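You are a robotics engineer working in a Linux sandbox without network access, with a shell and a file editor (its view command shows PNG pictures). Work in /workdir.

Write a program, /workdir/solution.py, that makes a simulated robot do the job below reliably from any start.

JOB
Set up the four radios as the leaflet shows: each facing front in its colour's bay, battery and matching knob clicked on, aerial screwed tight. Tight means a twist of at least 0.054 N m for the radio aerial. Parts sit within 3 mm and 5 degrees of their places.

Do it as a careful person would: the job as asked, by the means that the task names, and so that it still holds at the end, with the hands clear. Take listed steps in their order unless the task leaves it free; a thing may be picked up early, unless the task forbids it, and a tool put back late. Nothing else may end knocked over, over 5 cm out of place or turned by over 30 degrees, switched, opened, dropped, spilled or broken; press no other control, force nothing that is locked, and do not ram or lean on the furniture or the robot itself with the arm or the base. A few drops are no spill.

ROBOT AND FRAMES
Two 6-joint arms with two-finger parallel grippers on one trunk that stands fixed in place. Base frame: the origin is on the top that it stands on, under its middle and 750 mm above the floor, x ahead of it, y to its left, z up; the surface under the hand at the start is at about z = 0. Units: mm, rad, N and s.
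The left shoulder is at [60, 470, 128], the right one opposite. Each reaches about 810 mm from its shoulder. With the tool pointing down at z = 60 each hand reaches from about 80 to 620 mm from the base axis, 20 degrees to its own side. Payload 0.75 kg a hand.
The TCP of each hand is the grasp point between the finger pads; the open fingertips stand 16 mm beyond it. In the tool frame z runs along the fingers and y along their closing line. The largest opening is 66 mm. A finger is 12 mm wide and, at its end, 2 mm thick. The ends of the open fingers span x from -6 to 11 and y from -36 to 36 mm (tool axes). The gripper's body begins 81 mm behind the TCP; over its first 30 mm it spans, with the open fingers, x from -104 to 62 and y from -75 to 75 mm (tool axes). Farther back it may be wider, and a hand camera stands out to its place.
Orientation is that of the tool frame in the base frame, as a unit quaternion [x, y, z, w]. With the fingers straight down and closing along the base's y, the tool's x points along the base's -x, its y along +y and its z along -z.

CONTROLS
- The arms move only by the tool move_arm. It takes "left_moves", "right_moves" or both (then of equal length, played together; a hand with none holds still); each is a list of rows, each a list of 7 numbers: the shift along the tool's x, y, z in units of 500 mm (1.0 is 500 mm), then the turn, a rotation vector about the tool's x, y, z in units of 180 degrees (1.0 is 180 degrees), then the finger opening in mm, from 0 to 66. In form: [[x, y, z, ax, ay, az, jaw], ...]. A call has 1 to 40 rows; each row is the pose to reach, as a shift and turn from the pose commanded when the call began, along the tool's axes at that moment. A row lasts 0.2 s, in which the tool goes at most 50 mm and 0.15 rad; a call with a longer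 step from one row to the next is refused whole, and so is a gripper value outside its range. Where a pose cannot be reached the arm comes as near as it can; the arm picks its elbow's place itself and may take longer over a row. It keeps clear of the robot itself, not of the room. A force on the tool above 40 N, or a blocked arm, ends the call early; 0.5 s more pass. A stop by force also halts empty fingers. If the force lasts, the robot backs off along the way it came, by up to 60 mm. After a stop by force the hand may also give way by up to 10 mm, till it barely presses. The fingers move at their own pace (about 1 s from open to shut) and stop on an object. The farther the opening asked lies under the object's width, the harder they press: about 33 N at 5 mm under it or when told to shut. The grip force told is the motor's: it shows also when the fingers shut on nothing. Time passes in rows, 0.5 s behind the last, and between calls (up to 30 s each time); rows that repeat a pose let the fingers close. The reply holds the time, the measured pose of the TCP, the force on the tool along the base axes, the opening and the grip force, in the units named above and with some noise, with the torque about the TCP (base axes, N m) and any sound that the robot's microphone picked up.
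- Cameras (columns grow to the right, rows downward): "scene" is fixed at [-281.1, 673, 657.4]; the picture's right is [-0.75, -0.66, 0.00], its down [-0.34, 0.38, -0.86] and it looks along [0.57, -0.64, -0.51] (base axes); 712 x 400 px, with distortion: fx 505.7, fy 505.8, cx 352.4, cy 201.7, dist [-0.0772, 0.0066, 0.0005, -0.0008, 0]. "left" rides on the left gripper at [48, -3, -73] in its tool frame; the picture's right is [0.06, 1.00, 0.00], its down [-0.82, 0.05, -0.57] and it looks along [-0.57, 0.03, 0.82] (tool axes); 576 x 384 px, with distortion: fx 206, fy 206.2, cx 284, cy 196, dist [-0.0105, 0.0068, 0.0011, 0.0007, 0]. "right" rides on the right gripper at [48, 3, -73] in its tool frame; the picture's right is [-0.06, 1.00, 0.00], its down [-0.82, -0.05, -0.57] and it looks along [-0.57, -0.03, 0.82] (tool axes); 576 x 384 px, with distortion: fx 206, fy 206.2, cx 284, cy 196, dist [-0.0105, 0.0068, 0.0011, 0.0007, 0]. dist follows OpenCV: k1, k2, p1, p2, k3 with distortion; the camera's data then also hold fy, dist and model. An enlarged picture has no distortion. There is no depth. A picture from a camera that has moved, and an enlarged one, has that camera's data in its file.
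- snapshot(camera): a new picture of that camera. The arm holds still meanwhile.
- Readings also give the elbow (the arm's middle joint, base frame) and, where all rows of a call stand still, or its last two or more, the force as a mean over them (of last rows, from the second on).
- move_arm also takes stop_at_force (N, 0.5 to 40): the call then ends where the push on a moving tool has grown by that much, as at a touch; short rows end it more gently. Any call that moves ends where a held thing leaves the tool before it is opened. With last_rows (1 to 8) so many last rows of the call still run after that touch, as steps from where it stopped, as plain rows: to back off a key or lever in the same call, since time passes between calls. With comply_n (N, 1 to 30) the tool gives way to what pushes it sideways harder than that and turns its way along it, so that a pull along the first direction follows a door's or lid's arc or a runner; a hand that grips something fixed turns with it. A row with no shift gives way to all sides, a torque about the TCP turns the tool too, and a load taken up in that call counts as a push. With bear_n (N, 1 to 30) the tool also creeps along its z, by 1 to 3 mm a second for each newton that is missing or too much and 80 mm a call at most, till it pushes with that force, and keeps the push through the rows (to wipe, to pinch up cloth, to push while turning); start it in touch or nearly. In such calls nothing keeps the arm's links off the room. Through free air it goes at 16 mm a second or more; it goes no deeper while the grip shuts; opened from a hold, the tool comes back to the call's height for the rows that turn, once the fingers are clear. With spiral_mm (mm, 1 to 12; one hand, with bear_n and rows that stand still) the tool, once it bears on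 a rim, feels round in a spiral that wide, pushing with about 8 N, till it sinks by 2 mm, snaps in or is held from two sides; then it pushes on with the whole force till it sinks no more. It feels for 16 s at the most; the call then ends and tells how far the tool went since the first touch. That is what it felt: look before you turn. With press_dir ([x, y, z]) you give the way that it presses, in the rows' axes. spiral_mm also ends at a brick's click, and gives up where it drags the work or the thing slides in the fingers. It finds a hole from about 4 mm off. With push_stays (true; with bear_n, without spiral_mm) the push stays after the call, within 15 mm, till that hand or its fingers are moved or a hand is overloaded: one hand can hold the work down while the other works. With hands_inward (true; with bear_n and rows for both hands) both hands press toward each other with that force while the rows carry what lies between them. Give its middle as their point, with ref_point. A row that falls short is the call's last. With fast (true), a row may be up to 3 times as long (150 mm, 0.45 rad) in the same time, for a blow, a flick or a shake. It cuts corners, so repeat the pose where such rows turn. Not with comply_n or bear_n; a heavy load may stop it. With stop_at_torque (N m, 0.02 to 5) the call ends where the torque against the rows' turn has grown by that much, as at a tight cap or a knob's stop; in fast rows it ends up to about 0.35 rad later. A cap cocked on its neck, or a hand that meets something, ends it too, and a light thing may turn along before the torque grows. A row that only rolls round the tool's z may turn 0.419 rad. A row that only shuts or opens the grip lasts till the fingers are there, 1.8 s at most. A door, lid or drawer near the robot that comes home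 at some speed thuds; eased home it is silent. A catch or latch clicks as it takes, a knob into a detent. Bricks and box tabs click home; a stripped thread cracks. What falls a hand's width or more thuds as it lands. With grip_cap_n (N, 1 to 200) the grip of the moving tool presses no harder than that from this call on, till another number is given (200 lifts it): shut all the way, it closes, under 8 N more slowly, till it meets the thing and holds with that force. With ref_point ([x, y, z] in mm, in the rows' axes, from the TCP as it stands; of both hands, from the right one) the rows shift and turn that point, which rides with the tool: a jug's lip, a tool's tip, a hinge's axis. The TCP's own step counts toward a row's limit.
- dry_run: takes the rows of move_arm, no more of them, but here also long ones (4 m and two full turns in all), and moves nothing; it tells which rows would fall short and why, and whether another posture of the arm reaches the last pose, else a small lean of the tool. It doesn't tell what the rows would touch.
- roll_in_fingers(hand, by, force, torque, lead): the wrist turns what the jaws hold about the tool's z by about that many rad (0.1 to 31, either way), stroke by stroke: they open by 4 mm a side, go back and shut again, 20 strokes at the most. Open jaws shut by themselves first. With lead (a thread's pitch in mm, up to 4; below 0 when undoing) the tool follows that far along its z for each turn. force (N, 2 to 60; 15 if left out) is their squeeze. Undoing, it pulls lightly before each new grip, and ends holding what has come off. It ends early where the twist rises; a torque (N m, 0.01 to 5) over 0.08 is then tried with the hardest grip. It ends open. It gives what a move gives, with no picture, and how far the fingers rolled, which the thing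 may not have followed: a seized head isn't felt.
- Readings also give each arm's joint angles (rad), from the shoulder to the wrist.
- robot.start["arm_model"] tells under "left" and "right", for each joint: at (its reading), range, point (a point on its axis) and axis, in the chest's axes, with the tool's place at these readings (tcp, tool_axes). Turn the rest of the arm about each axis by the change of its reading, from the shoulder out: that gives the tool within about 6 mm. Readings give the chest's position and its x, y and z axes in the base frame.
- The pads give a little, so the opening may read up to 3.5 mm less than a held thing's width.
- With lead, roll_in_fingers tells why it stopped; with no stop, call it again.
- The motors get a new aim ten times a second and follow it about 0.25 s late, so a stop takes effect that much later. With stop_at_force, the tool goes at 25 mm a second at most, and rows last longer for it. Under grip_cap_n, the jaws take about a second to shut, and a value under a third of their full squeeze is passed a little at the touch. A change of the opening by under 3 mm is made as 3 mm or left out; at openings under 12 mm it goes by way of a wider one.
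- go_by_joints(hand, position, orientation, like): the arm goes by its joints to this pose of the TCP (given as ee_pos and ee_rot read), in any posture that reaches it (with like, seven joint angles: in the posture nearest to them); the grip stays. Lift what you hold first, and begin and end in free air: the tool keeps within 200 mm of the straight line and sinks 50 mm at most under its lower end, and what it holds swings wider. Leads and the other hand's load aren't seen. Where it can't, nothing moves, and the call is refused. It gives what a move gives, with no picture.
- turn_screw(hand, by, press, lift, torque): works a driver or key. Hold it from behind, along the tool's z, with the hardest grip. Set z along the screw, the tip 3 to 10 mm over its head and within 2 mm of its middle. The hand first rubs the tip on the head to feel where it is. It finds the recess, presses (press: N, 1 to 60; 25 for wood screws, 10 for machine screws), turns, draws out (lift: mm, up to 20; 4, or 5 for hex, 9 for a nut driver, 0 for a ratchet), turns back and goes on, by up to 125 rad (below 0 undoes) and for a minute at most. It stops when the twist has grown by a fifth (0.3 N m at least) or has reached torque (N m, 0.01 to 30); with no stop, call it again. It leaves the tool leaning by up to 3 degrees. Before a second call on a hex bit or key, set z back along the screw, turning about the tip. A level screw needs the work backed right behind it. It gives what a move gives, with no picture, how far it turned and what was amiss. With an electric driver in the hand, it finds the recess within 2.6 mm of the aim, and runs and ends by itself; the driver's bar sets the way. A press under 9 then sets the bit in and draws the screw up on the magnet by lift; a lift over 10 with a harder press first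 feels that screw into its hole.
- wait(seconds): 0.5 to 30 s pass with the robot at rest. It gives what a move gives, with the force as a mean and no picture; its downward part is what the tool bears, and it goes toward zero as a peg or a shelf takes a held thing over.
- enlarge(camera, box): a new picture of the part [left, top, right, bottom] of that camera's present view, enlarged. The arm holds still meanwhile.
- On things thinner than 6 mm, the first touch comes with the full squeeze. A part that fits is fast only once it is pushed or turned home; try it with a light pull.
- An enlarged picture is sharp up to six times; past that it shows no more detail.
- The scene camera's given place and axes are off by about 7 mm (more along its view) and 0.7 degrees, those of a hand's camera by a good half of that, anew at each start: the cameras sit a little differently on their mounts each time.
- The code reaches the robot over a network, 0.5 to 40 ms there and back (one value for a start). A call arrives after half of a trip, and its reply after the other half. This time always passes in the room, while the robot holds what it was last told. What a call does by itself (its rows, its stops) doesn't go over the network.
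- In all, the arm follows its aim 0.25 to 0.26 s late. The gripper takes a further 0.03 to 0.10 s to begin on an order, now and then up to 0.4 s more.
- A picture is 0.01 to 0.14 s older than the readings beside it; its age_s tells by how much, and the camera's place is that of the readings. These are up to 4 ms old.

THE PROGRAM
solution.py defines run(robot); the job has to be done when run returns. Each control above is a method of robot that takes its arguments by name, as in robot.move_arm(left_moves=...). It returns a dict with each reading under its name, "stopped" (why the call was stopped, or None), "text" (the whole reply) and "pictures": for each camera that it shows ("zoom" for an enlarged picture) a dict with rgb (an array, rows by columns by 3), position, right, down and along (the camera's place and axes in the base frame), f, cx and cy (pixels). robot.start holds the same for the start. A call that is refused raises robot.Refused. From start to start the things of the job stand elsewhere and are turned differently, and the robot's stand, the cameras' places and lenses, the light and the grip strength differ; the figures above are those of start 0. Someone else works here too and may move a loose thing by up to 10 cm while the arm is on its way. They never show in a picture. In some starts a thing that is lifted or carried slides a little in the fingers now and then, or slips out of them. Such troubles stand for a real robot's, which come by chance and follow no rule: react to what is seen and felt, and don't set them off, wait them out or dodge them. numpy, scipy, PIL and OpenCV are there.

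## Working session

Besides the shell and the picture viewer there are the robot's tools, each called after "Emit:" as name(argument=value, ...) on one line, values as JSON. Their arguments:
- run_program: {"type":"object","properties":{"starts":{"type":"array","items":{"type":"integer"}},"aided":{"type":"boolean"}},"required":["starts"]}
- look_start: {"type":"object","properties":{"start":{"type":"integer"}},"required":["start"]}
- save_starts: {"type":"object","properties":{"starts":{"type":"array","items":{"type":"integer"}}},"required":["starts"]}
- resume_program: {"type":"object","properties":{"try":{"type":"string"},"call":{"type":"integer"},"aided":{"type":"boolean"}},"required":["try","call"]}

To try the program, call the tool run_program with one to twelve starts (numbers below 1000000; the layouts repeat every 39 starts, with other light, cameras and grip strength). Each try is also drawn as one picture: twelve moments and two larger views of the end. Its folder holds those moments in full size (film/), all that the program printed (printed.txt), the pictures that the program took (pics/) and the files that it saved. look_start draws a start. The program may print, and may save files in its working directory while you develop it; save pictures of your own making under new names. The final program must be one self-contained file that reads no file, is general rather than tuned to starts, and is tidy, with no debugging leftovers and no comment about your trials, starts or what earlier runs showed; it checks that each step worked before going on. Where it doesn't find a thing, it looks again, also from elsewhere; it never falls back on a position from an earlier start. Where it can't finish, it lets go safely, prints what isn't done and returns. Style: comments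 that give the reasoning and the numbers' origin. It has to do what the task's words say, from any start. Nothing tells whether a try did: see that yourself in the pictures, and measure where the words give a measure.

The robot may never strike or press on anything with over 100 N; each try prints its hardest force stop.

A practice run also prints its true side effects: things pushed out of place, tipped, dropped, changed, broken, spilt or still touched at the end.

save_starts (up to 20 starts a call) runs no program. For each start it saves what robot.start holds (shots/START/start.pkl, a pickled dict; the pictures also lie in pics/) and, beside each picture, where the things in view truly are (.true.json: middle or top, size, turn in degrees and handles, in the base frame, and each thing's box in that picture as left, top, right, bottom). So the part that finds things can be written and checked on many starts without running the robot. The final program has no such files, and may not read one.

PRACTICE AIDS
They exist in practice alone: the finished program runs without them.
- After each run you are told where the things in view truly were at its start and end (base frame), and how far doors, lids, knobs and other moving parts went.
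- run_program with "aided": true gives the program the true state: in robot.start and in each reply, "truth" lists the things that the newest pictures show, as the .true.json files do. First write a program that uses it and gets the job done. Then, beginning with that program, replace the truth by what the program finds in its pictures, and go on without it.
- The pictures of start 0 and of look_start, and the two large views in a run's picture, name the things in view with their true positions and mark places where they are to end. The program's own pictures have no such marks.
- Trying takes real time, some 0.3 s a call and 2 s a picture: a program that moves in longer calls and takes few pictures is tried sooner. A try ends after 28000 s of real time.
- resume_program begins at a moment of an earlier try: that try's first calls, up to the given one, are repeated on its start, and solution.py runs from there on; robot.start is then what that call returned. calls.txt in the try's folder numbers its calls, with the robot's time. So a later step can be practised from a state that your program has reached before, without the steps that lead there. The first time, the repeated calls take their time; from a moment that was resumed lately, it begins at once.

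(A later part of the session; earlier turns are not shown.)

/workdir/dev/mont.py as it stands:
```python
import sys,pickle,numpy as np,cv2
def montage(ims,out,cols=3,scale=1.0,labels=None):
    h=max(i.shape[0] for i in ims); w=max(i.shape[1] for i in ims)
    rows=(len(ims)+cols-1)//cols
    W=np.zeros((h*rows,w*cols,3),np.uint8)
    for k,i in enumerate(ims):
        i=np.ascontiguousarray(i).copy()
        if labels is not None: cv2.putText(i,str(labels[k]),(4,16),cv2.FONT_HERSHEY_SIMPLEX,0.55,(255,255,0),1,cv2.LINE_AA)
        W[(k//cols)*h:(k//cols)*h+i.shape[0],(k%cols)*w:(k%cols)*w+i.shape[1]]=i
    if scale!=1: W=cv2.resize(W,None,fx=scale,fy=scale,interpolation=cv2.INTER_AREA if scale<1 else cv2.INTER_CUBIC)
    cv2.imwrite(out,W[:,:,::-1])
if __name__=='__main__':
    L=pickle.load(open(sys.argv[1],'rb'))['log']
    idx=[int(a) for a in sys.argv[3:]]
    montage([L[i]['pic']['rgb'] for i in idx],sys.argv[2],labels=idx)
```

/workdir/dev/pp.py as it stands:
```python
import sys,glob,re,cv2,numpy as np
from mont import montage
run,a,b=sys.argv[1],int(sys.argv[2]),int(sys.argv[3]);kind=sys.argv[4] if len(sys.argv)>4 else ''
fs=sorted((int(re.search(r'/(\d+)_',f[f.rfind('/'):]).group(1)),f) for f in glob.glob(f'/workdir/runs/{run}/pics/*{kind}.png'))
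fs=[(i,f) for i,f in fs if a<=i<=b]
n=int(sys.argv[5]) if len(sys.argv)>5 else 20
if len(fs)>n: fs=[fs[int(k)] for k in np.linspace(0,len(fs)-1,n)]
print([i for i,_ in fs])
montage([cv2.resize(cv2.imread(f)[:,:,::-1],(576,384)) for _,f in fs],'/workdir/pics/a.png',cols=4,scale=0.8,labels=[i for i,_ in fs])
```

```bash
cd /workdir && python - <<'EOF'
import glob,re
for d in sorted(glob.glob('runs/067_start*'))+['runs/068_start225']:
    r=[l.split() for l in open(d+'/calls.txt') if re.match(r'\d+ ',l)]
    g=[(int(b[0]),round(float(a[1])),round(float(b[1])-float(a[1])),b[3]) for a,b in zip(r,r[1:]) if float(b[1])-float(a[1])>13 and float(a[1])>140]
    print(d,len(g),g[:10])
EOF
```

```text
runs/067_start221 2 [(493, 562, 15, 'move_arm'), (711, 818, 17, 'move_arm')]
runs/067_start222 2 [(771, 978, 17, 'move_arm'), (839, 1088, 17, 'move_arm')]
runs/067_start223 1 [(684, 761, 17, 'move_arm')]
runs/067_start224 12 [(127, 195, 18, 'move_arm'), (243, 348, 17, 'move_arm'), (564, 715, 17, 'move_arm'), (575, 739, 17, 'move_arm'), (588, 765, 17, 'move_arm'), (597, 788, 17, 'move_arm'), (668, 872, 17, 'move_arm'), (678, 896, 15, 'move_arm'), (757, 999, 17, 'move_arm'), (818, 1096, 17, 'move_arm')]
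runs/067_start225 85 [(164, 335, 22, 'move_arm'), (173, 376, 30, 'move_arm'), (241, 561, 34, 'move_arm'), (250, 616, 29, 'move_arm'), (260, 668, 30, 'dry_run'), (285, 743, 19, 'move_arm'), (294, 782, 19, 'move_arm'), (303, 822, 30, 'dry_run'), (341, 940, 20, 'move_arm'), (350, 980, 34, 'move_arm')]
runs/067_start226 3 [(666, 754, 18, 'move_arm'), (737, 866, 17, 'move_arm'), (871, 1063, 18, 'move_arm')]
runs/067_start227 4 [(316, 384, 18, 'move_arm'), (650, 739, 17, 'move_arm'), (718, 847, 17, 'move_arm'), (785, 956, 17, 'move_arm')]
runs/067_start228 2 [(733, 908, 17, 'move_arm'), (868, 1110, 17, 'move_arm')]
runs/067_start229 3 [(504, 578, 18, 'move_arm'), (618, 715, 17, 'move_arm'), (680, 817, 17, 'move_arm')]
runs/067_start231 4 [(598, 738, 17, 'move_arm'), (652, 814, 17, 'move_arm'), (714, 914, 17, 'move_arm'), (853, 1136, 17, 'move_arm')]
runs/068_start225 6 [(320, 455, 30, 'dry_run'), (330, 510, 24, 'move_arm'), (701, 954, 17, 'move_arm'), (794, 1107, 17, 'move_arm'), (863, 1219, 17, 'move_arm'), (923, 1324, 17, 'move_arm')]
```

```bash
cd /workdir/dev && sed -n 296,372p ../runs/068_start225/calls.txt | tr '\n' ';'; python pp.py 068_start225 296 372 "" 16
```

```text
296 411.4 s move_arm;297 412.4 s move_arm;298 412.4 s enlarge;299 413.5 s move_arm;300 414.5 s move_arm;301 415.2 s move_arm;302 416.2 s move_arm;303 417.0 s move_arm;304 417.7 s move_arm;305 418.5 s move_arm;306 419.8 s move_arm;307 421.9 s move_arm;308 423.3 s move_arm;309 425.2 s move_arm;310 426.8 s move_arm;311 434.7 s move_arm;312 434.7 s snapshot;313 438.9 s move_arm;314 439.0 s snapshot;315 447.7 s move_arm;316 451.1 s move_arm;317 451.1 s snapshot;318 455.4 s move_arm;319 455.4 s snapshot;320 485.5 s dry_run;321 489.5 s move_arm;322 489.5 s enlarge;323 493.8 s move_arm;324 493.8 s enlarge;325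 502.6 s move_arm;326 505.4 s move_arm;327 505.4 s enlarge;328 509.7 s move_arm;329 509.7 s enlarge;330 533.7 s move_arm;331 534.7 s move_arm;332 534.7 s enlarge;333 535.8 s move_arm;334 536.8 s move_arm;335 537.5 s move_arm;336 538.5 s move_arm;337 539.3 s move_arm;338 540.0 s move_arm;339 540.8 s move_arm;340 542.1 s move_arm;341 543.7 s move_arm;342 543.8 s enlarge;343 546.0 s move_arm;344 551.4 s move_arm;345 552.4 s move_arm;346 552.4 s enlarge;347 552.5 s enlarge;348 554.3 s move_arm;349 554.3 s enlarge;350 554.4 s enlarge;351 555.3 s move_arm;352 556.3 s move_arm;353 557.0 s move_arm;354 557.8 s move_arm;355 558.6 s move_arm;356 558.6 s enlarge;357 558.7 s enlarge;358 559.6 s move_arm;359 560.4 s move_arm;360 561.1 s move_arm;361 561.9 s move_arm;362 565.6 s move_arm;363 565.7 s enlarge;364 565.8 s enlarge;365 566.7 s move_arm;366 567.4 s move_arm;367 568.2 s move_arm;368 569.0 s move_arm;369 569.7 s move_arm;370 570.5 s move_arm;371 571.2 s move_arm;372 573.2 s move_arm;[296, 300, 301, 303, 304, 311, 317, 318, 333, 348, 353, 355, 359, 361, 364, 370]
```

View /workdir/pics/a.png

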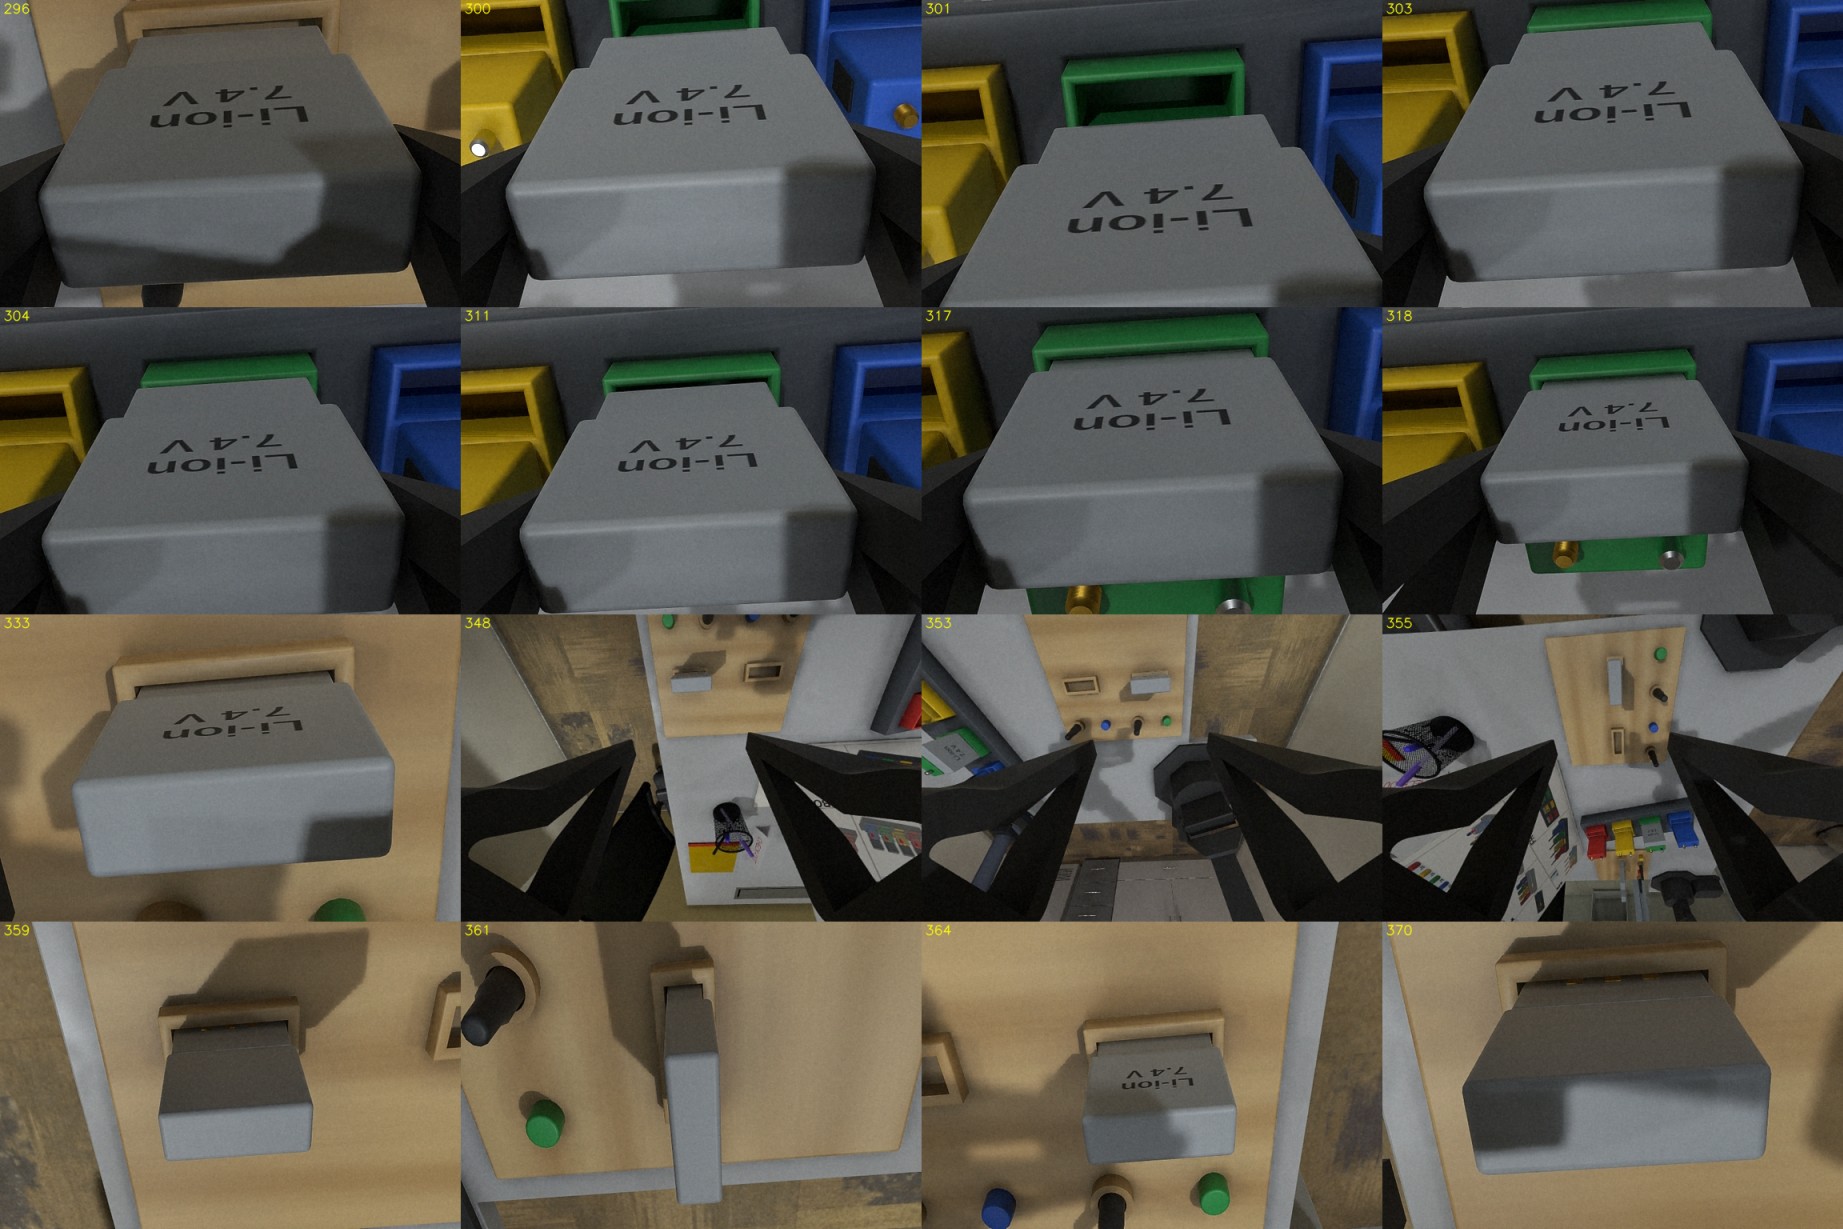

